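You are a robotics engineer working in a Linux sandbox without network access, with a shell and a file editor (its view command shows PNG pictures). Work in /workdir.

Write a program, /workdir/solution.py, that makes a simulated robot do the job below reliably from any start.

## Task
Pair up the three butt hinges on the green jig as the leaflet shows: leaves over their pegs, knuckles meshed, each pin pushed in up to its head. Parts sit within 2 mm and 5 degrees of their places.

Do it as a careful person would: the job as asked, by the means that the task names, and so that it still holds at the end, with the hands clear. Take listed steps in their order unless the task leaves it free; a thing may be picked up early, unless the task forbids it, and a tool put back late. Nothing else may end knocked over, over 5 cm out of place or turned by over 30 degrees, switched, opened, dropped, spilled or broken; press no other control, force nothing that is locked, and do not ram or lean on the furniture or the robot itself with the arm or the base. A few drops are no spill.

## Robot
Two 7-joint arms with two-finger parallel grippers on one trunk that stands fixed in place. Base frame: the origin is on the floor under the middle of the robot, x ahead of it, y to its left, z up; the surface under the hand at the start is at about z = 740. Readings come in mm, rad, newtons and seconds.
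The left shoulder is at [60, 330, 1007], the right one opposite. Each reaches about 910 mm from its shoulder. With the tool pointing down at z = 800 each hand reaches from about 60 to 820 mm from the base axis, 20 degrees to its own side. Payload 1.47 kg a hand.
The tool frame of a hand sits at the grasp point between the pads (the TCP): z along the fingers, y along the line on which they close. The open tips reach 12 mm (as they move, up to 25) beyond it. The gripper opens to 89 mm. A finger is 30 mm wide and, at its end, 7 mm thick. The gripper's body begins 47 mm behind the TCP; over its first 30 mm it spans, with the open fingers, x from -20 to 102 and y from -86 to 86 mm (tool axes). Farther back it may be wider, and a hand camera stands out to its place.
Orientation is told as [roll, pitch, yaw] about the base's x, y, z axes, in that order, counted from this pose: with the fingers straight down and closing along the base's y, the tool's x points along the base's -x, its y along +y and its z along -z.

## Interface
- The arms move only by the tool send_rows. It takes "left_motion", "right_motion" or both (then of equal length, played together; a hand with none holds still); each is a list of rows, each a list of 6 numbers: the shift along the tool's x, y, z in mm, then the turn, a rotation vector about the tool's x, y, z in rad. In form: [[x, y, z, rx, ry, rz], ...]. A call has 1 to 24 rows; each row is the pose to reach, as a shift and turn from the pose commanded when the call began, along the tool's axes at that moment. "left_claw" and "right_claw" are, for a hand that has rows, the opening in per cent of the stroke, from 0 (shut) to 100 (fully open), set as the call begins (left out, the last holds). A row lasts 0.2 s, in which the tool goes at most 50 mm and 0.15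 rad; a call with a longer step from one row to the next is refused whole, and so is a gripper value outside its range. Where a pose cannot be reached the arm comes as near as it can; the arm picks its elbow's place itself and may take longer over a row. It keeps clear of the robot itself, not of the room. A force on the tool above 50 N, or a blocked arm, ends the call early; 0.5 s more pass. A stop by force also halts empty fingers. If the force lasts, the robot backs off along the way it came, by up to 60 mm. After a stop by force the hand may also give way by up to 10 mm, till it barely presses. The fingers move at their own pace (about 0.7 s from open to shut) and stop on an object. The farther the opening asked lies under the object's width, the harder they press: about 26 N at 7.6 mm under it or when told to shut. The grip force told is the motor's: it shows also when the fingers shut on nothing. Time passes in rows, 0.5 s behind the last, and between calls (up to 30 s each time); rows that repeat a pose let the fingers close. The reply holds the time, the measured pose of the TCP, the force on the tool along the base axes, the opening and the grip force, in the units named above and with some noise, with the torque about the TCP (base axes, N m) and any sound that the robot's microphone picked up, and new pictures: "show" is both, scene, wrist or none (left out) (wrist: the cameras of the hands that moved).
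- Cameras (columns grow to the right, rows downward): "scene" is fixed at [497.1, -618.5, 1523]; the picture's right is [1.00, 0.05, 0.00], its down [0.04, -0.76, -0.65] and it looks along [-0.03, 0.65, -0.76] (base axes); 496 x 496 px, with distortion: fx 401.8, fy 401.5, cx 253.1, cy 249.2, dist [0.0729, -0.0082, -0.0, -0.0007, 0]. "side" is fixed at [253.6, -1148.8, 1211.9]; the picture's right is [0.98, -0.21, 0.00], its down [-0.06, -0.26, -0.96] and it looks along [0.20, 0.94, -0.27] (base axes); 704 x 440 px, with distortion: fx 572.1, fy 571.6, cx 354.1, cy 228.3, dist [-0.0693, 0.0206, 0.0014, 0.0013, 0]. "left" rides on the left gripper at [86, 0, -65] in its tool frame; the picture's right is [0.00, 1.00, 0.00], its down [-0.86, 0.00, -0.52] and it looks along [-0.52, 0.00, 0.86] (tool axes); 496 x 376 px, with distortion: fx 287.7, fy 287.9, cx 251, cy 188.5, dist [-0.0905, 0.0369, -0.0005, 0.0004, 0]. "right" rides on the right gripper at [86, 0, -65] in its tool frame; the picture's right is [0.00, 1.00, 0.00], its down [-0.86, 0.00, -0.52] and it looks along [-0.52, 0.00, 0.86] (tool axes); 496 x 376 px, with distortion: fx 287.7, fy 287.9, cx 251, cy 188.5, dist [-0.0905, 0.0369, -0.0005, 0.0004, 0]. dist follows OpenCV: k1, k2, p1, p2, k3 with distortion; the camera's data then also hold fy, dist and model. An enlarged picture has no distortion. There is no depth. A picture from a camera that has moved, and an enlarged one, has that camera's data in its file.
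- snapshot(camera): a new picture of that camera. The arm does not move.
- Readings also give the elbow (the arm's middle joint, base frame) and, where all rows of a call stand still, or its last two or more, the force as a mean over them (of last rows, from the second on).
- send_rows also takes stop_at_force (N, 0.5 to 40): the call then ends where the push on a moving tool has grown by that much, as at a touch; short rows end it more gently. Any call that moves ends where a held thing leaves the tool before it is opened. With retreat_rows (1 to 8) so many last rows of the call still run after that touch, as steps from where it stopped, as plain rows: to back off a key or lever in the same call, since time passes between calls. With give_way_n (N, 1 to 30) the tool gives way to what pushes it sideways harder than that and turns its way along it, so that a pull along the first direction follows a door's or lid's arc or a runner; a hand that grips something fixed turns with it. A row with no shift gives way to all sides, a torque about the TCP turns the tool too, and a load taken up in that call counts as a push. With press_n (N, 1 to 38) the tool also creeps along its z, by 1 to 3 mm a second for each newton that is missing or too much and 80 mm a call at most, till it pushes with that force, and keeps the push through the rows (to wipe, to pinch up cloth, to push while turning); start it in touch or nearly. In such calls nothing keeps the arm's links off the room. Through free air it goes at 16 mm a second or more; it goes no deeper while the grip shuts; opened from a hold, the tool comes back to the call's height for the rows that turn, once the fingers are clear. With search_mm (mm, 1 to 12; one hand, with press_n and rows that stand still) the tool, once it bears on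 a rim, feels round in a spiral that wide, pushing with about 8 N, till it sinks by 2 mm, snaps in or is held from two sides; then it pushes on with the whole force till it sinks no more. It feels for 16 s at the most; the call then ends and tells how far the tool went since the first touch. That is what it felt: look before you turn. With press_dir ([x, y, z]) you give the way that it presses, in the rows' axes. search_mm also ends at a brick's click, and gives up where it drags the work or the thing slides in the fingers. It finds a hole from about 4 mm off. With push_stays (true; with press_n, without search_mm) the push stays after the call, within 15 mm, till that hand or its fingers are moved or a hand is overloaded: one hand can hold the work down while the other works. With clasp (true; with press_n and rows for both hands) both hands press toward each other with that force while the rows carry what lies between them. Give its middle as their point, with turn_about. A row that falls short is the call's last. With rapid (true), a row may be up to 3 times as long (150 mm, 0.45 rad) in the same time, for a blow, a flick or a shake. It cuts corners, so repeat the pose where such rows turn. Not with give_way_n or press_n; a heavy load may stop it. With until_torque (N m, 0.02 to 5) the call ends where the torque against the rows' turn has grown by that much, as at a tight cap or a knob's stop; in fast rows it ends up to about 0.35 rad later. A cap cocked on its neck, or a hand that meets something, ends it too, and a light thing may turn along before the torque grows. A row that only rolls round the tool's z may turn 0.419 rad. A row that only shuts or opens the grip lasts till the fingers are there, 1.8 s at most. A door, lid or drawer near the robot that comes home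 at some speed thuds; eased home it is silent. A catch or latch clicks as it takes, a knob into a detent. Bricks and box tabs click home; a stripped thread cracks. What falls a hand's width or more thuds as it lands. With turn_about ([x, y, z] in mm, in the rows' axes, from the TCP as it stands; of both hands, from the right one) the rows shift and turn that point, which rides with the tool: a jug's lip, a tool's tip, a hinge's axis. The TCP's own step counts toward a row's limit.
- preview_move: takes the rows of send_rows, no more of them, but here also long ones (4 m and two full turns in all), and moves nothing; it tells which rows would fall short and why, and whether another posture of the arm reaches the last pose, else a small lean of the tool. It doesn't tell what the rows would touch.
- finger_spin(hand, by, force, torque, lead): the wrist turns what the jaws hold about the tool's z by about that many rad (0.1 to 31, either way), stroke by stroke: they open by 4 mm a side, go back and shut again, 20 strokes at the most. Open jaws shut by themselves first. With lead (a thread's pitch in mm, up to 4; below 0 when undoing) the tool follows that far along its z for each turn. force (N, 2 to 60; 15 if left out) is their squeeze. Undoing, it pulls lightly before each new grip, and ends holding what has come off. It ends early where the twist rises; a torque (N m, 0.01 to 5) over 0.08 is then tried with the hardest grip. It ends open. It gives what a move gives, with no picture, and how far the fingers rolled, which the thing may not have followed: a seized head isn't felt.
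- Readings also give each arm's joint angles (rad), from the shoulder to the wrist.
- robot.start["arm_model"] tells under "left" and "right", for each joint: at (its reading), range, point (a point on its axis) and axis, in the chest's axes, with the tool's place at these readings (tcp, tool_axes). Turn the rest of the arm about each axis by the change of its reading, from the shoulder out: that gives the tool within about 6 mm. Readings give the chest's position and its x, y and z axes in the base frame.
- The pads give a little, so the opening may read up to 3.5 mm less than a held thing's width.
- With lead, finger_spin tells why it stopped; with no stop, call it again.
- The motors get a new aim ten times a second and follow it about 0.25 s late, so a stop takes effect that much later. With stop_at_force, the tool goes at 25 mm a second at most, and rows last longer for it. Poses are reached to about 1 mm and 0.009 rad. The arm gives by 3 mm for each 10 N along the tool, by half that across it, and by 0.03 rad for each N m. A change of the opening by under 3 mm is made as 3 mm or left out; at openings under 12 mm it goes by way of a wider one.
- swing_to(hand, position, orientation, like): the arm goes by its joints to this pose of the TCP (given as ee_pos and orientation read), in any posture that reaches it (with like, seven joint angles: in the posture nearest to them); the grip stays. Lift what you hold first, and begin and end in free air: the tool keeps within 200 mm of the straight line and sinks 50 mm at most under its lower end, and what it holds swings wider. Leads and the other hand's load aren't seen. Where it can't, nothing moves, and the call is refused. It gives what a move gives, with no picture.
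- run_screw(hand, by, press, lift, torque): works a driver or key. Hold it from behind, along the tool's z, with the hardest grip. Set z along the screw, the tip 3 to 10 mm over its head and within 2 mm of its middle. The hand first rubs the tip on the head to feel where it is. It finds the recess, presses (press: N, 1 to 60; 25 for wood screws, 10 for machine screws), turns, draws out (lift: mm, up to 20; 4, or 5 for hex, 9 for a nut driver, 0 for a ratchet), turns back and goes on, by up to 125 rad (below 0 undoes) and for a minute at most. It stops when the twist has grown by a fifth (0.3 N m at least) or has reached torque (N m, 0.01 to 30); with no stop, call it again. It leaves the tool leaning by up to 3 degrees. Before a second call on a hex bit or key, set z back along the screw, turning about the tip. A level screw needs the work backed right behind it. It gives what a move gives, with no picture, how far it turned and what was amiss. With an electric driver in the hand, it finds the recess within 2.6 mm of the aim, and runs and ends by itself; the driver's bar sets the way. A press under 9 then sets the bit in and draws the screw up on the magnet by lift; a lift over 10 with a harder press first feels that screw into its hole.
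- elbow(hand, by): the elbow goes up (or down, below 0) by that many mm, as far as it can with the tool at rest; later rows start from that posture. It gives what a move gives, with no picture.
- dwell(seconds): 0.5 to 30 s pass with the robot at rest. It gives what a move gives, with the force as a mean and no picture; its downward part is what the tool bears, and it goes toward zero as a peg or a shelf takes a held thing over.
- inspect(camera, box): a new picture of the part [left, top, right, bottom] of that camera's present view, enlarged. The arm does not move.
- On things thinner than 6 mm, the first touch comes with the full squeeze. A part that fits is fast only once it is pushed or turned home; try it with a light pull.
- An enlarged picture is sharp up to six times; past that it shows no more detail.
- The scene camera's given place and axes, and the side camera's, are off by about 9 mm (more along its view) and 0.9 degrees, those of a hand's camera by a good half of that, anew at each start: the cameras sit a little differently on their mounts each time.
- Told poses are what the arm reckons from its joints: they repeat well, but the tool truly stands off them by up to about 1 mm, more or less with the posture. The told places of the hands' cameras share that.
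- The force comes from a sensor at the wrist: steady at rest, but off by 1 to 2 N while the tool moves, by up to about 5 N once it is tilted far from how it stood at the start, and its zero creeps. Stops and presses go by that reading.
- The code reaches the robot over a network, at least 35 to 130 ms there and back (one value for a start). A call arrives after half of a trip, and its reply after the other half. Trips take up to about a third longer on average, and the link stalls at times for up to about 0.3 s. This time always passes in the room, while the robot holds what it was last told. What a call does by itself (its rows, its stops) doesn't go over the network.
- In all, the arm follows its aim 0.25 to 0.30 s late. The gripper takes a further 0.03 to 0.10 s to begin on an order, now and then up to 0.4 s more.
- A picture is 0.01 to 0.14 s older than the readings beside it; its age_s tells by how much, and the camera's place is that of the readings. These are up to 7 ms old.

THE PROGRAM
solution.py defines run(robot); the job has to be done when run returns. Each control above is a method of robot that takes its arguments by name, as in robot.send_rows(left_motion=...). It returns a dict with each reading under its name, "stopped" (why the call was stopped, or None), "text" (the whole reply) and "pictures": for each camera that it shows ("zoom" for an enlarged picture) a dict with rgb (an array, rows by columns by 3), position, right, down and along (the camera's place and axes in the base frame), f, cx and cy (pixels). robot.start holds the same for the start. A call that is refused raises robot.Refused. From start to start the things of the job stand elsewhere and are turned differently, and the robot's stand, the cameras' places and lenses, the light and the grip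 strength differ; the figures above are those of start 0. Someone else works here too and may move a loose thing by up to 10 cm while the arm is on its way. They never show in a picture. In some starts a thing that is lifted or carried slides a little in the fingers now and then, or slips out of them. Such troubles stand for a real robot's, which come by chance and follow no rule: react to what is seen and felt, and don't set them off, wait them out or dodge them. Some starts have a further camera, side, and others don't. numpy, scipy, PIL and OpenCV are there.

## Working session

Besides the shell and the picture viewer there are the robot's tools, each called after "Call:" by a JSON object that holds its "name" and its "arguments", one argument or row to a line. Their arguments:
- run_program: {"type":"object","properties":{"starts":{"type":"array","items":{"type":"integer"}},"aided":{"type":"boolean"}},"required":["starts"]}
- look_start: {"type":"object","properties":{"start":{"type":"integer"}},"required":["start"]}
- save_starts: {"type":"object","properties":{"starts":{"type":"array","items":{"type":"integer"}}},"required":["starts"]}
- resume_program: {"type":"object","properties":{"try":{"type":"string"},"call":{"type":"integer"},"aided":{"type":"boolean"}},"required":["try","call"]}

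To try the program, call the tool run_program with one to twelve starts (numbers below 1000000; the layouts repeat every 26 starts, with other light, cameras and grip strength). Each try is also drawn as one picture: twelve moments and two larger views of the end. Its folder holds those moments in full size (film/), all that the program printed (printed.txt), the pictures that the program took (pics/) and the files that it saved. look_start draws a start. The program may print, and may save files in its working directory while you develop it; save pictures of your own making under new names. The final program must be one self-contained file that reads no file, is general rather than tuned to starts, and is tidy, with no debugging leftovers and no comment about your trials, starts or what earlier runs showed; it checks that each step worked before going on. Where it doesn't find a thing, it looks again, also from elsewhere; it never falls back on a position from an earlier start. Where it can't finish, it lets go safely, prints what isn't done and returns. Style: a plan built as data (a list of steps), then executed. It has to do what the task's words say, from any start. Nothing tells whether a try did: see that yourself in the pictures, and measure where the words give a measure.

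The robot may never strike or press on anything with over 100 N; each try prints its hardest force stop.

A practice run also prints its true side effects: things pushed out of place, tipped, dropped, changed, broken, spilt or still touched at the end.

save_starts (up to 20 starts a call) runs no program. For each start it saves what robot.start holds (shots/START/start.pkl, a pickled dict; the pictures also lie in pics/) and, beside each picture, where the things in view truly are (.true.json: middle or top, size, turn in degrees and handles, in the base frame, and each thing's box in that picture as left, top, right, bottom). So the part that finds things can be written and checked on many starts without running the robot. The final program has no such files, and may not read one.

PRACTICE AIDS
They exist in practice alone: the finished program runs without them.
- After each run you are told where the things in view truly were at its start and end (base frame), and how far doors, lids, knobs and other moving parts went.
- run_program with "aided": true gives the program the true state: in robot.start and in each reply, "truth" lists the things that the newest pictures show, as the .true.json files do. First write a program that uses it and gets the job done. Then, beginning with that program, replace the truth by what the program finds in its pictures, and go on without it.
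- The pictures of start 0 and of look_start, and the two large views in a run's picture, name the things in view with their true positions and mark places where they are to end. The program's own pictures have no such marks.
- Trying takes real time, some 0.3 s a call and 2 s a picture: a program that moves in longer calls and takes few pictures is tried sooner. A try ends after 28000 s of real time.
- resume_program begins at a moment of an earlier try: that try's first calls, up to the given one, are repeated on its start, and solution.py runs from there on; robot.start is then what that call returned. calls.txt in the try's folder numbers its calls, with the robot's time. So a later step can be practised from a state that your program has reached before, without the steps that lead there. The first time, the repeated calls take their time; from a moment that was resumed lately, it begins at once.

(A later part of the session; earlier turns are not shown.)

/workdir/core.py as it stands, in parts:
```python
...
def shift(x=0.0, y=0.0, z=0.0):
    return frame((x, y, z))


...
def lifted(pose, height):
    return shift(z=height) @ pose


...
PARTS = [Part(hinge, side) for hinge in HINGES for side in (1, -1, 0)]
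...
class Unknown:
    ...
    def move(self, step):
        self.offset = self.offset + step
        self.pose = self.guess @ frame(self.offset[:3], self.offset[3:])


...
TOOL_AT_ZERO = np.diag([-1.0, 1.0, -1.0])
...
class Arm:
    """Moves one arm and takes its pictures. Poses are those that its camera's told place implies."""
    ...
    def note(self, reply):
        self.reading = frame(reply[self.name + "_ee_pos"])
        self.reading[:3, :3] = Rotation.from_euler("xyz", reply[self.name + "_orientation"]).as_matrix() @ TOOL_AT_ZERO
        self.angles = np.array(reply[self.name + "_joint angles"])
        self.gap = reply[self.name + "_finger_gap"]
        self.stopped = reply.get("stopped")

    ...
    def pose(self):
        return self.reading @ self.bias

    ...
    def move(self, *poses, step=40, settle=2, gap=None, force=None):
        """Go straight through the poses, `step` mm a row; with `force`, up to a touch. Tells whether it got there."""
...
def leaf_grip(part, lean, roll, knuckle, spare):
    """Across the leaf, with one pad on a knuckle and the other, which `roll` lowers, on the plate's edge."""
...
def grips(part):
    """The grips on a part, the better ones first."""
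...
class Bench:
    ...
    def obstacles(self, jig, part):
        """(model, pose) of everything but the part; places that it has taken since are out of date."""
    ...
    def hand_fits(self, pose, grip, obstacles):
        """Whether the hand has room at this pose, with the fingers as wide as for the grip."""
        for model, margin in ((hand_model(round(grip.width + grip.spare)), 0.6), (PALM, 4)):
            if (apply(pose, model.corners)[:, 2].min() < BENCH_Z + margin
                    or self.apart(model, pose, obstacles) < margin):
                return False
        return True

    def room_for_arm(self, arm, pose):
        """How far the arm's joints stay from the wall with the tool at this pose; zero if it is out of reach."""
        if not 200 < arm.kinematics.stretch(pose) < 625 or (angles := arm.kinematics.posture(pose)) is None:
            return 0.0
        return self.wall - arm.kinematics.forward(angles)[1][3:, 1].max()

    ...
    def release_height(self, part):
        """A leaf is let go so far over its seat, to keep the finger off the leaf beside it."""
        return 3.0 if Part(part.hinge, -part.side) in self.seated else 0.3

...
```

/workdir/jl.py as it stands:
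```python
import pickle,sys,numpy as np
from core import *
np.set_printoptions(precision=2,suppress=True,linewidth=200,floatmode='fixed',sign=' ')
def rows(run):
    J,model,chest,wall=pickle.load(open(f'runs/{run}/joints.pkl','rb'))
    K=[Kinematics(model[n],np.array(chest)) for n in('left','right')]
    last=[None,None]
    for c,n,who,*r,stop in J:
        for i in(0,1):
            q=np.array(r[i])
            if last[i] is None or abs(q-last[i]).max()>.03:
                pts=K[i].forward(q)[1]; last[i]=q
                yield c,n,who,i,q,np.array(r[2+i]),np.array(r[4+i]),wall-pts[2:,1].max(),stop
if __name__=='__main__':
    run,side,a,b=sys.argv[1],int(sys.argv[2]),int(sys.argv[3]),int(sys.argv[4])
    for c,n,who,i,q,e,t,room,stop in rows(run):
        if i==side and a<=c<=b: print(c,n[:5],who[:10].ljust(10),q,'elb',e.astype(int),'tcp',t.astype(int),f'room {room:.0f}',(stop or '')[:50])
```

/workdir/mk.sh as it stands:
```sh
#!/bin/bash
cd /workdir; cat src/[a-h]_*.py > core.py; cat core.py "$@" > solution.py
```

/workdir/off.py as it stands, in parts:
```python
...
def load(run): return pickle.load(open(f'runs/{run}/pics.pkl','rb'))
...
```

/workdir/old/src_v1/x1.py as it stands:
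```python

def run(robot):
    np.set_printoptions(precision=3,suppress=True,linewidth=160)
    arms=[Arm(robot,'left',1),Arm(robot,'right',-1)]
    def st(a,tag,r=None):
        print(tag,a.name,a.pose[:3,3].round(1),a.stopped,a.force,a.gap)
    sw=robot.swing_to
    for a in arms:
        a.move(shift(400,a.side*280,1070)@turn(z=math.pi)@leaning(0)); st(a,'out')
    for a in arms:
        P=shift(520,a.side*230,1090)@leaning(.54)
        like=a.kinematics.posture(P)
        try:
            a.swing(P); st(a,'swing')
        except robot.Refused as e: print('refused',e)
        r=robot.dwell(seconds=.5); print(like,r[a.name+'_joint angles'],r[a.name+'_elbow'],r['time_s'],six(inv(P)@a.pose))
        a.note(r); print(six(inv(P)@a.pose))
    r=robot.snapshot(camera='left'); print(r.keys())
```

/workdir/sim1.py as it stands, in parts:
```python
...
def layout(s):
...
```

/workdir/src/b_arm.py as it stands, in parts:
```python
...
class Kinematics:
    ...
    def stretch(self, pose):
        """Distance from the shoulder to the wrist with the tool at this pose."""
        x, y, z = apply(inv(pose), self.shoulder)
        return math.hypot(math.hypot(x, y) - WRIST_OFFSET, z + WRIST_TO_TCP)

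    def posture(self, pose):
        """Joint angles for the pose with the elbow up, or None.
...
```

```bash
cd /workdir && python jl.py 024_start2 1 155 215 | cut -c1-130; echo; python jl.py 024_start4 1 58 76 | cut -c1-130; echo;  python jl.py 024_start6 1 286 304 | cut -c1-130
```

```text
155 swing travel     [-0.04 -0.36  0.00  2.74  0.04  0.41 -0.07] elb [   6 -327 1300] tcp [ 455 -345  900] room 865 
158 swing travel     [-0.20 -0.45 -0.03  2.79  0.13  0.50 -0.33] elb [ -19 -315 1293] tcp [ 419 -402  899] room 845 
161 swing travel     [-0.20 -0.41  0.05  2.91 -0.32  0.18  0.78] elb [  -6 -314 1296] tcp [ 430 -380  879] room 847 
163 send_ grasp      [-1.30 -0.19  1.13  2.91 -0.52 -0.18  1.02] elb [  96 -285 1299] tcp [ 436 -372  808] room 816 
165 send_ grasp      [-1.87 -0.22  1.74  2.90 -0.41 -0.29  0.97] elb [ 130 -275 1291] tcp [ 437 -370  786] room 808 
167 send_ carry      [-1.63 -0.19  1.49  2.91 -0.41 -0.24  0.96] elb [ 114 -281 1294] tcp [ 436 -369  795] room 813 
168 send_ carry      [-0.74 -0.20  0.56  2.90 -0.58 -0.07  1.05] elb [  69 -300 1302] tcp [ 437 -369  827] room 831 
169 swing carry_over [ 0.52  0.57 -0.04  1.87 -0.29  0.26  0.78] elb [ 237 -233 1226] tcp [644 -28 826] room 586 
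171 send_ carry      [ 0.51  0.59 -0.04  1.88 -0.29  0.22  0.78] elb [ 241 -231 1220] tcp [644 -27 814] room 587 
176 send_ rise       [ 0.45  0.45  0.01  1.89 -0.24  0.35  0.71] elb [ 217 -253 1248] tcp [644 -38 878] room 598 
177 swing travel     [ 0.14  0.41  0.50  1.98 -1.22  0.53  1.56] elb [ 213 -284 1258] tcp [588  -9 879] room 550 
178 send_ travel     [ 0.16  0.44  0.46  1.98 -1.30  0.52  1.63] elb [ 222 -280 1252] tcp [588 -10 860] room 551 
180 send_ rise       [ 0.14  0.40  0.48  1.99 -1.23  0.53  1.57] elb [ 211 -283 1258] tcp [587 -10 879] room 551 
181 swing travel     [-0.58  0.28  0.58  2.21 -0.93  0.14  0.83] elb [ 178 -373 1277] tcp [ 640 -287  892] room 828 
184 swing travel     [-0.81  0.34  0.69  2.19 -0.87  0.11  0.62] elb [ 179 -406 1269] tcp [ 650 -356  890] room 896 
185 send_ travel     [-0.78  0.33  0.65  2.20 -0.90  0.09  0.66] elb [ 178 -402 1269] tcp [ 650 -356  890] room 896 
187 send_ travel     [-0.27  0.32  0.05  2.25 -1.08 -0.27  0.76] elb [ 198 -364 1269] tcp [ 640 -330  879] room 886 
188 send_ travel     [-0.21  0.33 -0.02  2.23 -1.12 -0.30  0.82] elb [ 201 -360 1266] tcp [ 641 -330  879] room 887 
189 send_ grasp      [ 0.08  0.53 -0.28  2.28 -0.72 -0.52  0.51] elb [ 253 -330 1232] tcp [ 641 -330  806] room 858 
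191 send_ grasp      [ 0.12  0.61 -0.31  2.27 -0.65 -0.57  0.46] elb [ 268 -322 1219] tcp [ 641 -330  783] room 850 
193 send_ carry      [ 0.10  0.57 -0.30  2.28 -0.67 -0.55  0.48] elb [ 261 -325 1226] tcp [ 641 -330  794] room 854 
194 send_ carry      [ 0.04  0.46 -0.25  2.29 -0.77 -0.46  0.53] elb [ 237 -336 1246] tcp [ 641 -330  827] room 864 
195 send_ carry_over [ 1.91  0.77 -1.05  2.35  0.71 -0.03  0.43] elb [  27 -104 1197] tcp [497  -9 827] room 548 
199 send_ carry      [ 1.82  0.80 -0.93  2.34  0.72 -0.12  0.45] elb [  44  -95 1188] tcp [497  -9 799] room 548 
202 send_ carry      [ 1.74  0.81 -0.90  2.29  0.70 -0.10  0.43] elb [  61  -93 1187] tcp [517 -10 799] room 549 
203 send_ carry      [ 1.49  0.85 -0.81  2.09  0.63 -0.07  0.38] elb [ 118  -90 1173] tcp [587  -9 798] room 548 
206 send_ release    [ 1.53  0.82 -0.87  2.10  0.62 -0.04  0.38] elb [ 110  -94 1182] tcp [587  -9 817] room 548 
207 send_ rise       [ 1.68  0.74 -1.06  2.12  0.57  0.10  0.38] elb [  82 -108 1205] tcp [586  -9 879] room 548 
208 swing travel     [ 0.13  0.41  0.51  1.98 -1.23  0.54  1.56] elb [ 214 -283 1258] tcp [588 -10 879] room 550 
209 send_ travel     [ 0.16  0.45  0.47  1.98 -1.30  0.53  1.64] elb [ 221 -280 1250] tcp [587 -10 859] room 550 
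211 send_ rise       [ 0.14  0.41  0.50  1.98 -1.23  0.54  1.57] elb [ 213 -283 1257] tcp [588 -10 878] room 549 
212 swing travel     [ 0.64  0.31 -0.02  2.03 -0.55  0.48  1.06] elb [ 174 -248 1269] tcp [560  -9 879] room 549 
213 send_ travel     [ 0.67  0.40 -0.07  2.04 -0.63  0.39  1.16] elb [ 189 -233 1257] tcp [560  -9 837] room 548 
214 send_ push_home  [ 0.69  0.50 -0.11  2.03 -0.68  0.31  1.23] elb [ 207 -216 1240] tcp [559 -10 792] room 549 
215 send_ push_home  [ 0.68  0.53 -0.11  1.98 -0.67  0.32  1.20] elb [ 213 -214 1232] tcp [574  -9 792] room 548 

58 swing travel     [ 0.31 -0.33  0.03  2.71 -0.26  0.44  0.56] elb [  14 -342 1300] tcp [ 439 -206  899] room 694 
61 swing travel     [ 0.14 -0.41  0.01  2.76 -0.10  0.46  0.24] elb [  -6 -339 1296] tcp [ 436 -276  900] room 764 
64 swing travel     [ 0.18 -0.36  0.01  2.89 -0.01  0.14  0.33] elb [   6 -339 1300] tcp [ 438 -256  879] room 757 
66 send_ grasp      [-0.11 -0.05  0.35  2.90  0.08 -0.18  0.30] elb [  97 -315 1301] tcp [ 440 -246  808] room 747 
68 send_ grasp      [-0.06  0.09  0.38  2.88  0.32 -0.29  0.11] elb [ 135 -315 1295] tcp [ 440 -244  785] room 744 
70 send_ carry      [-0.07  0.03  0.39  2.88  0.30 -0.25  0.14] elb [ 118 -314 1298] tcp [ 440 -244  795] room 744 
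71 send_ carry      [ 0.02 -0.12  0.27  2.90  0.21 -0.10  0.22] elb [  72 -315 1304] tcp [ 439 -243  825] room 744 
72 send_ carry_over [-2.33 -0.82  2.77  1.50  0.29  0.42  0.41] elb [ 244 -163 1171] tcp [ 700   18  826] room 489 
74 send_ carry      [-2.33 -0.85  2.77  1.49  0.30  0.41  0.41] elb [ 247 -160 1164] tcp [ 701   18  813] room 487 
76 send_ carry      [-2.32 -0.87  2.76  1.49  0.37  0.39  0.35] elb [ 248 -156 1157] tcp [ 701   18  801] room 489 

286 swing travel     [ 0.45 -0.15  0.05  2.55 -0.51  0.41  0.94] elb [  65 -323 1305] tcp [ 463 -127  898] room 668 
289 swing travel     [ 0.30 -0.20  0.03  2.62 -0.35  0.36  0.63] elb [  52 -331 1305] tcp [ 478 -196  898] room 737 
292 swing travel     [ 0.36 -0.13  0.00  2.67  0.21  0.14  0.04] elb [  72 -325 1303] tcp [ 484 -179  879] room 749 
294 send_ grasp      [ 0.31  0.14  0.23  2.58  1.06 -0.08 -0.68] elb [ 143 -290 1289] tcp [ 483 -170  808] room 716 
296 send_ grasp      [-0.28  0.34  0.87  2.52  1.28 -0.30 -0.95] elb [ 195 -326 1272] tcp [ 481 -166  787] room 698 
298 send_ carry      [-0.04  0.24  0.63  2.49  1.46 -0.19 -1.08] elb [ 172 -304 1280] tcp [ 481 -167  797] room 692 
299 send_ carry      [-0.50  0.35  1.11  2.32  1.99 -0.38 -1.71] elb [ 189 -347 1274] tcp [ 480 -166  826] room 681 
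300 send_ carry_over [-0.07  1.14  1.02  1.08  1.94 -0.96 -2.17] elb [ 340 -302 1104] tcp [ 690 -122  827] room 636 
302 send_ carry      [-0.08  1.13  1.01  1.14  1.92 -0.91 -2.13] elb [ 339 -309 1106] tcp [ 687 -124  815] room 638 
```

```bash
cd /workdir && sed -n 66,76p runs/024_start4/calls.txt; sed -n 297,303p runs/024_start6/calls.txt; grep -n -B3 -A3 REFUSED runs/024_start[46]/dev.txt | cut -c1-220; cat src/x1.py
```

```text
66 104.8 s send_rows
67 104.9 s snapshot
68 107.6 s send_rows
69 109.3 s send_rows
70 110.5 s send_rows
71 111.8 s send_rows
72 115.6 s send_rows
73 115.7 s snapshot
74 117.6 s send_rows
75 117.7 s snapshot
76 121.2 s send_rows
297 439.1 s send_rows
298 440.4 s send_rows
299 441.6 s send_rows
300 443.8 s send_rows
301 443.9 s snapshot
302 446.1 s send_rows
303 446.1 s snapshot
runs/024_start4/dev.txt-43-   f22 grasp [-0.5 0.0 -0.3|-1 -0 -1]  sup 0.88/1.0
runs/024_start4/dev.txt-44-   c68 grasp r [ 440.4 -244.2  785.9] err [0.3 -0.4 -0.5|-1 -3 3] F [-0.3, -0.3, 0.3] gap 54.5  
runs/024_start4/dev.txt-45-   c69 gap 44.5 F [-0.1, -0.5, 0.4] 
runs/024_start4/dev.txt:46:   REFUSED swing_to it found no way there; nothing moved
runs/024_start4/dev.txt-47-   c72 CROSS r dip 0 [ 0.27  0.21 -0.1 ] -> [2.77 0.29 0.42] like [-0.03 -0.21  0.42] err [0.1 -0.6 -1.7|6 6 1] True
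runs/024_start4/dev.txt-48-   f27 measure_load [0.2 0.0 0.7|0 1 2] [0.1 -0.4 0.0|2 1 0]  sup 0.91/0.4 0.87/0.4 0.84/1.0
runs/024_start4/dev.txt-49-  HELD c73 [0.1 -0.4 0.0|2 1 0] sups 82 57 50 truth-est [ 0.2  0.7 -0.5] yaw -0 tilt 0 
--
runs/024_start6/dev.txt-216-   f168 grasp [-0.2 -0.4 0.1|1 -3 -0]  sup 0.85/1.0
runs/024_start6/dev.txt-217-   c296 grasp r [ 481.3 -166.9  787.6] err [-0.7 0.6 0.2|3 0 3] F [0.5, 0.0, 0.1] gap 48.3  
runs/024_start6/dev.txt-218-   c297 gap 38.4 F [0.5, 0.1, 0.2] 
runs/024_start6/dev.txt:219:   REFUSED swing_to it found no way there; nothing moved
runs/024_start6/dev.txt-220-   c300 CROSS r dip 0 [ 1.11  1.99 -0.38] -> [ 1.02  1.94 -0.96] like [-0.01 -0.04  0.23] err [1.0 -0.2 0.1|-2 4 1] True
runs/024_start6/dev.txt-221-   f173 measure_load [-0.2 -0.1 -0.3|1 -2 -2] [-0.0 0.9 -0.7|-2 8 -3]  sup 0.84/0.3 0.78/0.8 0.73/0.9 0.56/0.2 0.85/0.4 0.80/1.0
runs/024_start6/dev.txt-222-  HELD c301 [-0.0 0.9 -0.7|-2 8 -3] sups 79 42 47 truth-est [0.1 0.2 0.2] yaw 0 tilt 0 

def run(robot):
    np.set_printoptions(precision=1,suppress=True,linewidth=200)
    arm=Arm(robot,'right',-1); p0=arm.pose
    def rep(tag):
        r=robot.dwell(seconds=0.5); arm.note(r); t={x['name']:x for x in robot.snapshot(camera='right')['truth']}
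        print(tag,arm.pose[:3,3],'F',r['right_force'],arm.gap,[ (t[n]['centre'],t[n]['tilt']) for n in t if 'brass' in n])
        return t
    for dy,dz in ((0,0),(0,1.2),(0,-.5),(1.2,0),(-1.2,0),(0,2),(0,-1.0),(0,-1.5)):
        p=shift(0,dy,dz)@p0
        arm.move(p,step=4); ok=arm.move(shift(70)@p,step=4,force=5,settle=0); rep(f'held {dy} {dz} {ok}')
        if not ok and dz<-.7: break
        arm.move(p,step=5,force=8)
    arm.set_gap(24); t=rep('open')
    x=t['brass button-head pin']['centre'][0]-50
    axes=leaning(0.6); c=apply(axes,hand_model(0).corners); tip=c[c[:,0].argmax()]*(1,0,1)
    at=lambda x: shift(*np.array([x,-10,780])-tip)@axes
    arm.move(shift(-25)@arm.pose,step=8); arm.move(at(x-10),gap=0,settle=4); rep('behind')
    for k in (2,5,8,12,20,30,40):
        arm.move(at(x+k),step=3,force=18,settle=0); rep(k)
    arm.move(at(664-13+4),step=2,force=10,settle=0); rep('home')
    arm.move(at(630),step=5); rep('off')
```

```bash
cd /workdir && python - <<'E'
import pickle,numpy as np
P=pickle.load(open('runs/024_start4/pics.pkl','rb'))
p=[x for x in P if x['call']==73][0]
open('src/x1.py','w').write('''
def run(robot):
    np.set_printoptions(precision=2,suppress=True,linewidth=200)
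    arm=Arm(robot,'right',-1); p0=arm.pose; q0=arm.angles; goal=np.array(%r)
    def go(pose,like,tag):
        o=Rotation.from_matrix(pose[:3,:3]@TOOL_AT_ZERO).as_euler("xyz")
        try:
            r=robot.swing_to(hand='right',position=pose[:3,3].tolist(),orientation=o.tolist(),**({} if like is None else dict(like=like.tolist())))
            arm.note(r); print(tag,'ok',arm.angles,r['time_s'],arm.stopped); return True
        except robot.Refused as e: print(tag,'REFUSED',e)
    K=arm.kinematics; print(q0,K.posture(goal))
    for tag,g in (('same',goal),('same',goal),('up10',lifted(goal,10)),('up30',lifted(goal,30)),('near',shift(-60)@goal),('half',shift(-130,-130)@goal),('same',goal)):
        if go(g,K.posture(g),tag): go(p0,q0,' back') or arm.move(p0)
''' % p['pose'].round(5).tolist())
E
./mk.sh src/x1.py
```

```text
(no output)
```

Call:
{"name": "resume_program", "arguments": {
  "try": "024_start4",
  "call": 71
}}

```text
start 4: the program ran to its end; ended at 113 s after 7 calls; force stops 0; side effects: bh steel2 is still touched; picture: runs/025_start4/film.png
truly, at the start (base frame, mm): steel three-knuckle leaf middle [518.0, 31.0, 768.0], turned 100.0 degrees; steel two-knuckle leaf middle [453.0, -242.0, 768.0], turned -96.0 degrees; steel button-head pin middle [672.0, -284.0, 765.0], turned -64.0 degrees; brass three-knuckle leaf middle [493.0, 173.0, 768.0], turned 100.0 degrees; brass two-knuckle leaf middle [446.0, -313.0, 768.0], turned -96.0 degrees; brass button-head pin middle [688.0, -332.0, 765.0], turned -64.0 degrees; black three-knuckle leaf middle [505.0, 102.0, 768.0], turned 100.0 degrees; black two-knuckle leaf middle [460.0, -170.0, 768.0], turned -96.0 degrees; black button-head pin middle [705.0, -379.0, 765.0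], turned -64.0 degrees; parts board middle [453.0, -242.0, 751.0], turned -96.0 degrees; parts board middle [505.0, 102.0, 751.0], turned -80.0 degrees; pin cradle middle [686.0, -332.0, 752.0], turned -64.0 degrees; grooved roller middle [579.0, -600.0, 748.0], turned -90.0 degrees
truly, at the end (base frame, mm): steel three-knuckle leaf middle [714.0, 54.0, 780.0], turned 90.0 degrees; steel two-knuckle leaf middle [453.0, -242.0, 808.0], turned -96.0 degrees; steel button-head pin middle [672.0, -284.0, 765.0], turned -64.0 degrees; brass three-knuckle leaf middle [493.0, 173.0, 768.0], turned 100.0 degrees; brass two-knuckle leaf middle [446.0, -313.0, 768.0], turned -96.0 degrees; brass button-head pin middle [688.0, -332.0, 765.0], turned -64.0 degrees; black three-knuckle leaf middle [505.0, 102.0, 768.0], turned 100.0 degrees; black two-knuckle leaf middle [460.0, -170.0, 768.0], turned -96.0 degrees; black button-head pin middle [705.0, -379.0, 765.0], turned -64.0 degrees; parts board middle [453.0, -242.0, 751.0], turned -96.0 degrees; pin cradle middle [686.0, -332.0, 752.0], turned -64.0 degrees; parts board middle [505.0, 102.0, 751.0], turned -80.0 degrees; grooved roller middle [579.0, -600.0, 748.0], turned -90.0 degrees
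[ 0.02 -0.12  0.27  2.9   0.21 -0.1   0.22] [ 0.53  0.77 -0.03  1.51 -0.21  0.4   0.72]
same REFUSED it found no way there; nothing moved
same REFUSED it found no way there; nothing moved
up10 REFUSED it found no way there; nothing moved
up30 REFUSED it found no way there; nothing moved
near REFUSED it found no way there; nothing moved
half REFUSED it found no way there; nothing moved
same REFUSED it found no way there; nothing moved
```

```bash
cd /workdir && python - <<'E'
s=open('src/x1.py').read()
i=s.index("    for tag,g in")
s=s[:i]+'''    go(lifted(p0,5),q0,'tiny')
    go(goal,None,'nolike') and arm.move(p0)
    for d in ((0,0,5),(0,0,15),(0,0,40),(10,0,0),(30,0,0),(0,20,0),(0,-30,0)):
        arm.move(shift(*d)@p0); q=arm.angles; p=arm.pose; print(d,q,K.stretch(p))
        if go(goal,K.posture(goal),'  from'): go(p,q,'  back') or arm.move(p)
'''
open('src/x1.py','w').write(s)
E
./mk.sh src/x1.py
```

```text
(no output)
```

Call:
{"name": "resume_program", "arguments": {
  "try": "024_start4",
  "call": 71
}}

```text
start 4: the program ran to its end; ended at 157 s after 21 calls; force stops 0; side effects: bh steel2 is still touched; picture: runs/026_start4/film.png
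truly, at the start (base frame, mm): steel three-knuckle leaf middle [518.0, 31.0, 768.0], turned 100.0 degrees; steel two-knuckle leaf middle [453.0, -242.0, 768.0], turned -96.0 degrees; steel button-head pin middle [672.0, -284.0, 765.0], turned -64.0 degrees; brass three-knuckle leaf middle [493.0, 173.0, 768.0], turned 100.0 degrees; brass two-knuckle leaf middle [446.0, -313.0, 768.0], turned -96.0 degrees; brass button-head pin middle [688.0, -332.0, 765.0], turned -64.0 degrees; black three-knuckle leaf middle [505.0, 102.0, 768.0], turned 100.0 degrees; black two-knuckle leaf middle [460.0, -170.0, 768.0], turned -96.0 degrees; black button-head pin middle [705.0, -379.0, 765.0], turned -64.0 degrees; parts board middle [453.0, -242.0, 751.0], turned -96.0 degrees; parts board middle [505.0, 102.0, 751.0], turned -80.0 degrees; pin cradle middle [686.0, -332.0, 752.0], turned -64.0 degrees; grooved roller middle [579.0, -600.0, 748.0], turned -90.0 degrees
truly, at the end (base frame, mm): steel three-knuckle leaf middle [714.0, 54.0, 780.0], turned 90.0 degrees; steel two-knuckle leaf middle [453.0, -272.0, 808.0], turned -95.0 degrees; steel button-head pin middle [672.0, -284.0, 765.0], turned -64.0 degrees; brass three-knuckle leaf middle [493.0, 173.0, 768.0], turned 100.0 degrees; brass two-knuckle leaf middle [446.0, -313.0, 768.0], turned -96.0 degrees; brass button-head pin middle [688.0, -332.0, 765.0], turned -64.0 degrees; black three-knuckle leaf middle [505.0, 102.0, 768.0], turned 100.0 degrees; black two-knuckle leaf middle [460.0, -170.0, 768.0], turned -96.0 degrees; black button-head pin middle [705.0, -379.0, 765.0], turned -64.0 degrees; parts board middle [453.0, -242.0, 751.0], turned -96.0 degrees; pin cradle middle [686.0, -332.0, 752.0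], turned -64.0 degrees; grooved roller middle [579.0, -600.0, 748.0], turned -90.0 degrees; parts board middle [505.0, 102.0, 751.0], turned -80.0 degrees; grooved roller middle [564.0, -675.0, 748.0], turned -90.0 degrees; grooved roller middle [649.0, -645.0, 748.0], turned -90.0 degrees
[ 0.02 -0.12  0.27  2.9   0.21 -0.1   0.22] [ 0.53  0.77 -0.03  1.51 -0.21  0.4   0.72]
tiny ok [ 0.03 -0.15  0.27  2.9   0.21 -0.07  0.22] 112.7 None
nolike ok [ 0.64  0.78 -0.16  1.51 -0.03  0.39  0.62] 116.0 None
(0, 0, 5) [ 0.94 -0.17 -0.95  2.77 -1.22  0.04  1.31] 211.06727003183184
  from ok [ 0.52  0.77 -0.02  1.51 -0.22  0.4   0.73] 124.2 None
  back ok [ 0.94 -0.17 -0.95  2.77 -1.21  0.04  1.3 ] 127.9 None
(0, 0, 15) [ 0.95 -0.24 -0.94  2.78 -1.18  0.1   1.26] 211.17018000922278
  from ok [ 0.53  0.78 -0.03  1.51 -0.2   0.4   0.71] 132.6 None
  back ok [ 0.93 -0.23 -0.93  2.78 -1.19  0.09  1.27] 136.1 None
(0, 0, 40) [ 0.96 -0.4  -0.92  2.79 -1.07  0.27  1.14] 215.89248132220544
  from ok [ 0.54  0.77 -0.04  1.51 -0.2   0.39  0.72] 140.5 None
  back ok [ 0.89 -0.38 -0.85  2.8  -1.03  0.24  1.12] 143.6 None
(10, 0, 0) [ 0.85 -0.08 -0.85  2.75 -1.14 -0.03  1.26] 220.51668494230253
  from REFUSED it found no way there; nothing moved
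(30, 0, 0) [ 0.98 -0.03 -0.94  2.74 -0.78 -0.05  0.96] 240.9919716078743
  from REFUSED it found no way there; nothing moved
(0, 20, 0) [ 0.83 -0.09 -0.77  2.75 -1.24  0.    1.41] 216.43621909692658
  from ok [ 0.54  0.77 -0.04  1.51 -0.21  0.41  0.73] 151.4 None
  back ok [ 0.81 -0.09 -0.75  2.75 -1.26  0.01  1.44] 154.9 None
(0, -30, 0) [ 0.85 -0.14 -0.97  2.79 -1.2  -0.03  1.19] 206.45969153016904
  from REFUSED it found no way there; nothing moved
```

```bash
cd /workdir && python - <<'E'
s=open('src/x1.py').read()
i=s.index("    go(lifted(p0,5)")
s=s[:i]+'''    go(goal,None,'nolike')
    for d in ((0,0,100),(30,0,0),(-15,0,0),(0,30,0),(0,-30,0),(60,60,0),(100,0,0),(0,100,0),(0,0,-8)):
        g=shift(*d)@p0
        if go(g,K.posture(g),str(d)): go(p0,q0,'  back') or arm.move(p0)
    for z in (2,4,6,10):
        go(lifted(p0,z),q0,f'up{z}'); print(arm.pose[:3,3])
        if go(goal,K.posture(goal),'  goal'): break
'''
open('src/x1.py','w').write(s)
E
./mk.sh src/x1.py
```

```text
(no output)
```

Call:
{"name": "resume_program", "arguments": {
  "try": "024_start4",
  "call": 71
}}

```text
start 4: the program ran to its end; ended at 146 s after 21 calls; force stops 0; side effects: bh steel2 is still touched; picture: runs/027_start4/film.png
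truly, at the start (base frame, mm): steel three-knuckle leaf middle [518.0, 31.0, 768.0], turned 100.0 degrees; steel two-knuckle leaf middle [453.0, -242.0, 768.0], turned -96.0 degrees; steel button-head pin middle [672.0, -284.0, 765.0], turned -64.0 degrees; brass three-knuckle leaf middle [493.0, 173.0, 768.0], turned 100.0 degrees; brass two-knuckle leaf middle [446.0, -313.0, 768.0], turned -96.0 degrees; brass button-head pin middle [688.0, -332.0, 765.0], turned -64.0 degrees; black three-knuckle leaf middle [505.0, 102.0, 768.0], turned 100.0 degrees; black two-knuckle leaf middle [460.0, -170.0, 768.0], turned -96.0 degrees; black button-head pin middle [705.0, -379.0, 765.0], turned -64.0 degrees; parts board middle [453.0, -242.0, 751.0], turned -96.0 degrees; parts board middle [505.0, 102.0, 751.0], turned -80.0 degrees; pin cradle middle [686.0, -332.0, 752.0], turned -64.0 degrees; grooved roller middle [579.0, -600.0, 748.0], turned -90.0 degrees
truly, at the end (base frame, mm): steel three-knuckle leaf middle [714.0, 54.0, 780.0], turned 90.0 degrees; steel two-knuckle leaf middle [713.0, 22.0, 810.0], turned -90.0 degrees; steel button-head pin middle [672.0, -284.0, 765.0], turned -64.0 degrees; brass three-knuckle leaf middle [493.0, 173.0, 768.0], turned 100.0 degrees; brass two-knuckle leaf middle [446.0, -313.0, 768.0], turned -96.0 degrees; brass button-head pin middle [688.0, -332.0, 765.0], turned -64.0 degrees; black three-knuckle leaf middle [505.0, 102.0, 768.0], turned 100.0 degrees; black two-knuckle leaf middle [460.0, -170.0, 768.0], turned -96.0 degrees; black button-head pin middle [705.0, -379.0, 765.0], turned -64.0 degrees; leaflet middle [924.0, -13.0, 873.0], turned -90.0 degrees; parts board middle [505.0, 102.0, 751.0], turned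 -80.0 degrees; pin cradle middle [686.0, -332.0, 752.0], turned -64.0 degrees; parts board middle [453.0, -242.0, 751.0], turned -96.0 degrees
[ 0.02 -0.12  0.27  2.9   0.21 -0.1   0.22] [ 0.53  0.77 -0.03  1.51 -0.21  0.4   0.72]
nolike REFUSED it found no way there; nothing moved
(0, 0, 100) ok [ 0.21 -0.49  0.02  2.81 -0.04  0.36  0.4 ] 113.3 None
  back ok [-0.02 -0.13  0.28  2.9   0.09 -0.1   0.31] 114.6 None
(30, 0, 0) ok [ 0.1  -0.03  0.04  2.79 -0.32 -0.09  0.59] 116.2 None
  back ok [ 0.04 -0.12  0.23  2.9   0.11 -0.11  0.29] 117.8 None
(-15, 0, 0) ok [ 0.09 -0.17  0.19  2.95  0.12 -0.1   0.3 ] 119.1 None
  back ok [ 0.05 -0.13  0.21  2.9   0.11 -0.1   0.29] 120.1 None
(0, 30, 0) ok [ 0.02 -0.07  0.08  2.78 -1.04 -0.05  1.29] 122.3 None
  back ok [ 0.03 -0.12  0.26  2.9   0.2  -0.1   0.23] 124.6 None
(0, -30, 0) ok [ 0.32 -0.14 -0.14  2.92  0.2  -0.1   0.12] 125.9 None
  back ok [ 0.04 -0.12  0.25  2.9   0.2  -0.1   0.23] 127.2 None
(60, 60, 0) ok [ 0.24  0.09 -0.04  2.58 -0.84  0.01  1.17] 129.6 None
  back ok [-0.01 -0.13  0.29  2.9   0.13 -0.1   0.28] 132.1 None
(100, 0, 0) ok [ 0.14  0.14  0.03  2.56 -0.06 -0.02  0.35] 133.5 None
  back ok [ 0.04 -0.13  0.2   2.9  -0.01 -0.1   0.39] 134.7 None
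(0, 100, 0) ok [ 0.22 -0.01  0.11  2.66 -1.11  0.07  1.56] 137.2 None
  back ok [ 0.05 -0.13  0.22  2.9   0.13 -0.1   0.27] 139.8 None
(0, 0, -8) ok [ 0.01 -0.08  0.26  2.9   0.13 -0.14  0.27] 140.8 None
  back ok [ 0.05 -0.12  0.22  2.9   0.13 -0.1   0.27] 141.7 None
up2 ok [ 0.06 -0.13  0.21  2.9   0.13 -0.09  0.27] 142.5 None
[ 440.2 -243.8  827.5]
  goal ok [ 0.54  0.77 -0.04  1.51 -0.2   0.4   0.73] 146.0 None
```

```bash
cd /workdir && python - <<'E'
import pickle,numpy as np
for run in ('024_start2','024_start4','024_start6'):
    J=pickle.load(open(f'runs/{run}/joints.pkl','rb'))[0]
    for a,b in zip(J,J[1:]):
        if b[2]=='carry_over':
            i=0 if abs(np.array(a[7])-b[7]).max()>5 else 1
            print(run,b[0],b[1],a[7+i],b[7+i],a[3+i][5])
P=pickle.load(open('runs/024_start6/pics.pkl','rb'))
p=[x for x in P if x['call']==301][0]
s=open('src/x1.py').read()
i=s.index("    go(goal,None")
s=s[:i]+'''    goal=np.array(%r)
    for z in (0,3,3,6,6,12,12,20,20):
        arm.move(lifted(arm.pose,z)); print(arm.pose[:3,3],arm.angles)
        if go(goal,K.posture(goal),'  goal'): break
''' % p['pose'].round(5).tolist()
open('src/x1.py','w').write(s)
E
./mk.sh src/x1.py
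```

```text
024_start2 45 swing_to [533.0, 76.3, 827.6] [662.7, 107.3, 827.4] 0.319
024_start2 72 swing_to [478.1, -309.9, 826.2] [650.9, 68.0, 825.9] 0.126
024_start2 98 swing_to [632.8, -280.6, 827.4] [485.2, 89.1, 827.0] 0.098
024_start2 142 swing_to [482.5, 211.2, 827.8] [656.5, 8.0, 827.1] 0.136
024_start2 169 swing_to [437.3, -369.6, 827.4] [644.7, -28.5, 826.1] -0.073
024_start2 195 send_rows [641.0, -330.6, 827.6] [497.6, -9.4, 827.1] -0.457
024_start2 238 swing_to [506.9, 144.7, 828.3] [651.2, -90.5, 828.2] 0.236
024_start2 265 swing_to [517.7, -249.8, 827.2] [638.6, -123.6, 827.7] 0.232
024_start2 291 send_rows [648.9, -378.7, 827.5] [509.2, -108.6, 827.2] -0.384
024_start4 45 swing_to [515.1, 33.8, 827.1] [713.2, 57.0, 827.5] 0.25
024_start4 72 send_rows [439.7, -243.6, 825.5] [700.8, 18.5, 826.9] -0.099
024_start4 98 send_rows [617.3, -309.5, 828.5] [534.5, 36.4, 826.5] -0.293
024_start4 142 swing_to [490.4, 174.9, 828.4] [706.5, -43.1, 827.9] 0.063
024_start4 169 swing_to [434.2, -315.0, 826.7] [697.5, -77.7, 826.4] 0.11
024_start4 195 send_rows [639.1, -355.6, 828.2] [547.9, -59.6, 827.4] -0.079
024_start4 238 swing_to [503.2, 104.5, 828.5] [700.6, -142.1, 827.1] 0.168
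024_start4 265 swing_to [399.2, -400.3, 1059.6] [399.2, -400.3, 1059.6] 1.086
024_start4 292 swing_to [446.6, -172.0, 828.1] [689.5, -174.1, 827.2] 0.014
024_start4 318 send_rows [660.8, -400.6, 826.5] [559.4, -158.5, 827.4] 0.113
024_start6 45 swing_to [696.6, 254.6, 826.3] [712.8, 108.1, 826.7] 0.204
024_start6 72 swing_to [493.1, -238.2, 825.7] [700.9, 70.0, 825.1] 0.058
024_start6 98 swing_to [616.2, -252.0, 827.6] [535.7, 87.5, 826.8] 0.098
024_start6 142 swing_to [689.0, 399.3, 827.4] [707.3, 9.2, 828.3] 0.276
024_start6 169 swing_to [503.3, -309.5, 825.7] [695.4, -28.0, 826.4] 0.157
024_start6 195 send_rows [625.6, -301.3, 827.9] [546.5, -12.0, 827.5] -0.496
024_start6 238 swing_to [693.2, 327.0, 828.2] [701.8, -91.2, 827.9] 0.227
024_start6 273 swing_to [399.9, -350.4, 1059.3] [399.9, -350.3, 1059.3] 1.082
024_start6 300 send_rows [480.8, -166.9, 826.9] [690.1, -122.9, 827.5] -0.382
024_start6 326 send_rows [633.8, -350.9, 828.2] [559.2, -108.7, 828.9] -0.41
```

Call:
{"name": "resume_program", "arguments": {
  "try": "024_start6",
  "call": 299
}}

```text
start 6: the program ran to its end; ended at 453 s after 18 calls; force stops 0; side effects: bh black2 is still touched; picture: runs/028_start6/film.png
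truly, at the start (base frame, mm): steel three-knuckle leaf middle [699.0, 252.0, 768.0], turned 93.0 degrees; steel two-knuckle leaf middle [505.0, -233.0, 768.0], turned -81.0 degrees; steel button-head pin middle [675.0, -241.0, 765.0], turned -80.0 degrees; brass three-knuckle leaf middle [691.0, 396.0, 768.0], turned 93.0 degrees; brass two-knuckle leaf middle [516.0, -304.0, 768.0], turned -81.0 degrees; brass button-head pin middle [678.0, -292.0, 765.0], turned -80.0 degrees; black three-knuckle leaf middle [695.0, 324.0, 768.0], turned 93.0 degrees; black two-knuckle leaf middle [495.0, -162.0, 768.0], turned -81.0 degrees; black button-head pin middle [682.0, -342.0, 765.0], turned -80.0 degrees; parts board middle [505.0, -233.0, 751.0], turned -81.0 degrees; parts board middle [695.0, 324.0, 751.0], turned -87.0 degrees
truly, at the end (base frame, mm): steel three-knuckle leaf middle [714.0, 104.0, 780.0], turned 90.0 degrees; steel two-knuckle leaf middle [714.0, 72.0, 780.0], turned -91.0 degrees; steel button-head pin middle [707.0, 88.0, 780.0], turned -90.0 degrees; brass three-knuckle leaf middle [708.0, 5.0, 780.0], turned 91.0 degrees; brass two-knuckle leaf middle [708.0, -25.0, 780.0], turned -90.0 degrees; brass button-head pin middle [702.0, -10.0, 780.0], turned -90.0 degrees; black three-knuckle leaf middle [702.0, -95.0, 780.0], turned 90.0 degrees; black two-knuckle leaf middle [495.0, -162.0, 889.0], turned -82.0 degrees; black button-head pin middle [682.0, -342.0, 765.0], turned -79.0 degrees; parts board middle [505.0, -233.0, 751.0], turned -81.0 degrees; pin cradle middle [676.0, -292.0, 752.0], turned -79.0 degrees; grooved roller middle [579.0, -550.0, 748.0], turned -90.0 degrees; parts board middle [695.0, 324.0, 751.0], turned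 -87.0 degrees
[-0.5   0.35  1.11  2.32  1.99 -0.38 -1.71] [ 0.53  0.77 -0.03  1.51 -0.21  0.4   0.72]
[ 481.3 -166.7  826.6] [-0.5   0.35  1.11  2.32  1.99 -0.38 -1.71]
  goal REFUSED it found no way there; nothing moved
[ 481.2 -166.7  829.6] [-0.52  0.35  1.13  2.31  2.01 -0.39 -1.73]
  goal REFUSED it found no way there; nothing moved
[ 481.1 -166.9  832.8] [-0.54  0.36  1.16  2.31  2.03 -0.4  -1.75]
  goal REFUSED it found no way there; nothing moved
[ 480.9 -166.9  838.9] [-0.58  0.36  1.2   2.29  2.06 -0.42 -1.79]
  goal REFUSED it found no way there; nothing moved
[ 480.7 -167.1  844.6] [-0.62  0.37  1.24  2.29  2.08 -0.44 -1.82]
  goal REFUSED it found no way there; nothing moved
[ 481.3 -167.   856.5] [-0.68  0.38  1.31  2.26  2.13 -0.48 -1.88]
  goal REFUSED it found no way there; nothing moved
[ 481.4 -167.1  869.6] [-0.74  0.39  1.38  2.24  2.17 -0.52 -1.93]
  goal REFUSED it found no way there; nothing moved
[ 480.9 -166.8  889.4] [-0.82  0.41  1.47  2.2   2.21 -0.58 -1.99]
  goal REFUSED it found no way there; nothing moved
[ 481.3 -166.7  908.8] [-0.87  0.43  1.55  2.17  2.25 -0.65 -2.04]
  goal REFUSED it found no way there; nothing moved
```

```bash
cd /workdir && ./mk.sh src/z_dev.py && cat > sim5.py <<'E'
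from sim1 import *
for s in range(13):
    job=layout(s); out=[]
    for p in PARTS:
        arm=job.arm=job.arms[1 if p.side>0 else -1]; K=arm.kinematics
        if p.side:
            lie,seat=job.bench.lies[p],lifted(arm.jig@p.seat,job.bench.release_height(p)); obs=job.bench.obstacles(arm.jig,p); r=[]
            for lean in (.45,.35,.25,.15,.05):
                g=leaf_grip(p,lean,.14,0,10); q=K.posture(lie@g.pose)
                ok=all(job.bench.hand_fits(l@g.pose,g,obs) for l in (lie,seat)); rm=[job.bench.room_for_arm(arm,l@g.pose)>105 for l in (lie,seat)]
                r.append((f'{100*q[5]:3.0f}' if q is not None else '  -')+('h' if not ok else 'n' if not rm[0] else 'f' if not rm[1] else ' '))
            out.append(''.join(r))
        job.bench.seated.add(p)
    print(f'{s:2d}','|'.join(out))
E
python sim5.py
```

```text
 0   4n  7  17  30  44 | 28  21  18  23  32f| 26  27  33  42  54 | 20  13  10  17  29 | 15  17  25  36  48 | 35  29  27  31  39 
 1 -12   7  24  39  55 | 17  16  22  33f 46f| 11  19  32  46  61 | 10   7  15  28  42 | -9  12  27  42f 57f| 26  26  32  42  53 
 2  27  25  29  37  48 | 11   6   9  22  36 | 11   7  12  24  38 |  2  -3   5  20  36 | 19  15  19  29  42 | 19  14  17  27  40 
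 3  44  44  47  53  61 | 17f 10f 10f 19f 32f| 61  62  66  71  79 |  8n  0n  3  17f 31f| 52  52  56  61  69 | 25  19  18  25  35 
 4  20  20  27  38  50 | -5  -8   8  24  39f|  4   1  12  27  42f| -2n  1  13  27  42 | 12  10f 19f 31f 45f|  2  -2   8  24  39 
 5  42  53  65  79  94f| 27f 34f 45f 57f 71f| 63n 74n 88n103n122n| 37  44  54f 66f 79f| 50  61  74f 88f104f| 18  26  38  51  66f
 6  12  29  46  63  81 |  3   9  21  36f 51f| 20  35  51  67  84 | 13  17  28  41  55 | 15  32  48  65f 82f|-21   1  17  33  49 
 7  21  20  25  35  47 | -6f  9f 25f 41f 57f|  6   2  10  24  39 |-11   6  23  39f 56f| 14  11  17  28  42 |  7  17  30  45  60 
 8  13  30  47  64  82 | 27  32  42  54  67f| 18  34  50  66  84f| 36  42  51  62  75 | 13  30f 47f 64f 82f| 18  23  34  48  62 
 9   9  14  26  40  54f| 23f 21f 25f 34f 46f|-16   1  18  34f 49f| 16  12  16f 28f 41f| -9   6  21f 35f 51f| 32  31  36  44  55f
10  26  22  23  30  41 |  3  -1  10  25  40 | 10   4   7  19  33 |-27  -9   9  25  41 | 19  13  15  23  36 | 11   8  16  29  43 
11  -2   2  14  29  44 |  8n  0n  4  17  32 | 18  20  28  40  52 |  -n-15n  3n 19  34 |  7  11  21  34  48 | 17  10  11  20  33 
12 -10   6  22  37  53 |  3   3  17f 31f 47f|-14   9  24  39  54 |-20  -3  14  30  46 |-14   4  21  37  53 | 11  13  23  36  50 
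```

```bash
cd /workdir && grep -h "GRIP" runs/02[34]*/dev.txt runs/019*/dev.txt | awk '{print $2,$3,$6}' | sort | uniq -c; cat > sim6.py <<'E'
from sim1 import *
import time
for s in (2,4,6,12,8):
    job=layout(s); arm=job.arms[-1]; K=arm.kinematics
    for p in PARTS[2::3]:
        g=grips(p)[0]; pose=job.bench.lies[p]@g.pose
        t=time.time(); r=[K.posture(lifted(pose,z)) for z in (0,45,97)]
        print(s,[None if q is None else q[[2,4,5]] for q in r],round(time.time()-t,2))
E
python sim6.py
```

```text
      7 left False 
      7 left True 
      2 left True 0.35
     33 left True 0.45
      2 left True 0.75
      7 right False 
      7 right True 
      2 right True 0.35
     31 right True 0.45
      2 right True 0.65
     39 right True 0.75
2 [array([ 0.89, -2.35,  0.30]), array([ 0.87, -2.19,  0.20]), None] 0.03
2 [array([ 0.97, -2.28,  0.30]), array([ 0.95, -2.11,  0.19]), None] 0.03
2 [array([ 1.01, -2.18,  0.28]), array([ 0.98, -1.99,  0.17]), None] 0.03
4 [array([ 1.13, -2.02,  0.31]), array([ 1.13, -1.82,  0.20]), None] 0.04
4 [array([ 1.07, -1.81,  0.23]), array([ 1.07, -1.54,  0.14]), array([ 1.21, -1.24,  0.19])] 0.02
4 [array([ 1.03, -1.51,  0.18]), array([ 1.09, -1.28,  0.19]), array([ 1.21, -1.07,  0.25])] 0.02
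6 [array([ 0.86, -2.40,  0.31]), array([ 0.84, -2.25,  0.20]), None] 0.03
6 [array([ 0.96, -2.35,  0.31]), array([ 0.96, -2.19,  0.20]), None] 0.03
6 [array([ 1.02, -2.25,  0.31]), array([ 1.01, -2.08,  0.20]), None] 0.03
12 [array([ 0.99, -2.39,  0.32]), array([ 0.99, -2.25,  0.20]), None] 0.03
12 [array([ 1.06, -2.29,  0.33]), array([ 1.06, -2.13,  0.22]), None] 0.04
12 [array([ 1.08, -2.17,  0.31]), array([ 1.07, -1.99,  0.20]), None] 0.04
8 [array([ 0.79, -2.21,  0.29]), array([ 0.77, -2.02,  0.21]), array([ 0.70, -1.69,  0.11])] 0.02
8 [array([ 0.86, -2.18,  0.27]), array([ 0.83, -1.99,  0.19]), None] 0.03
8 [array([ 0.90, -2.10,  0.24]), array([ 0.86, -1.89,  0.16]), None] 0.03
```

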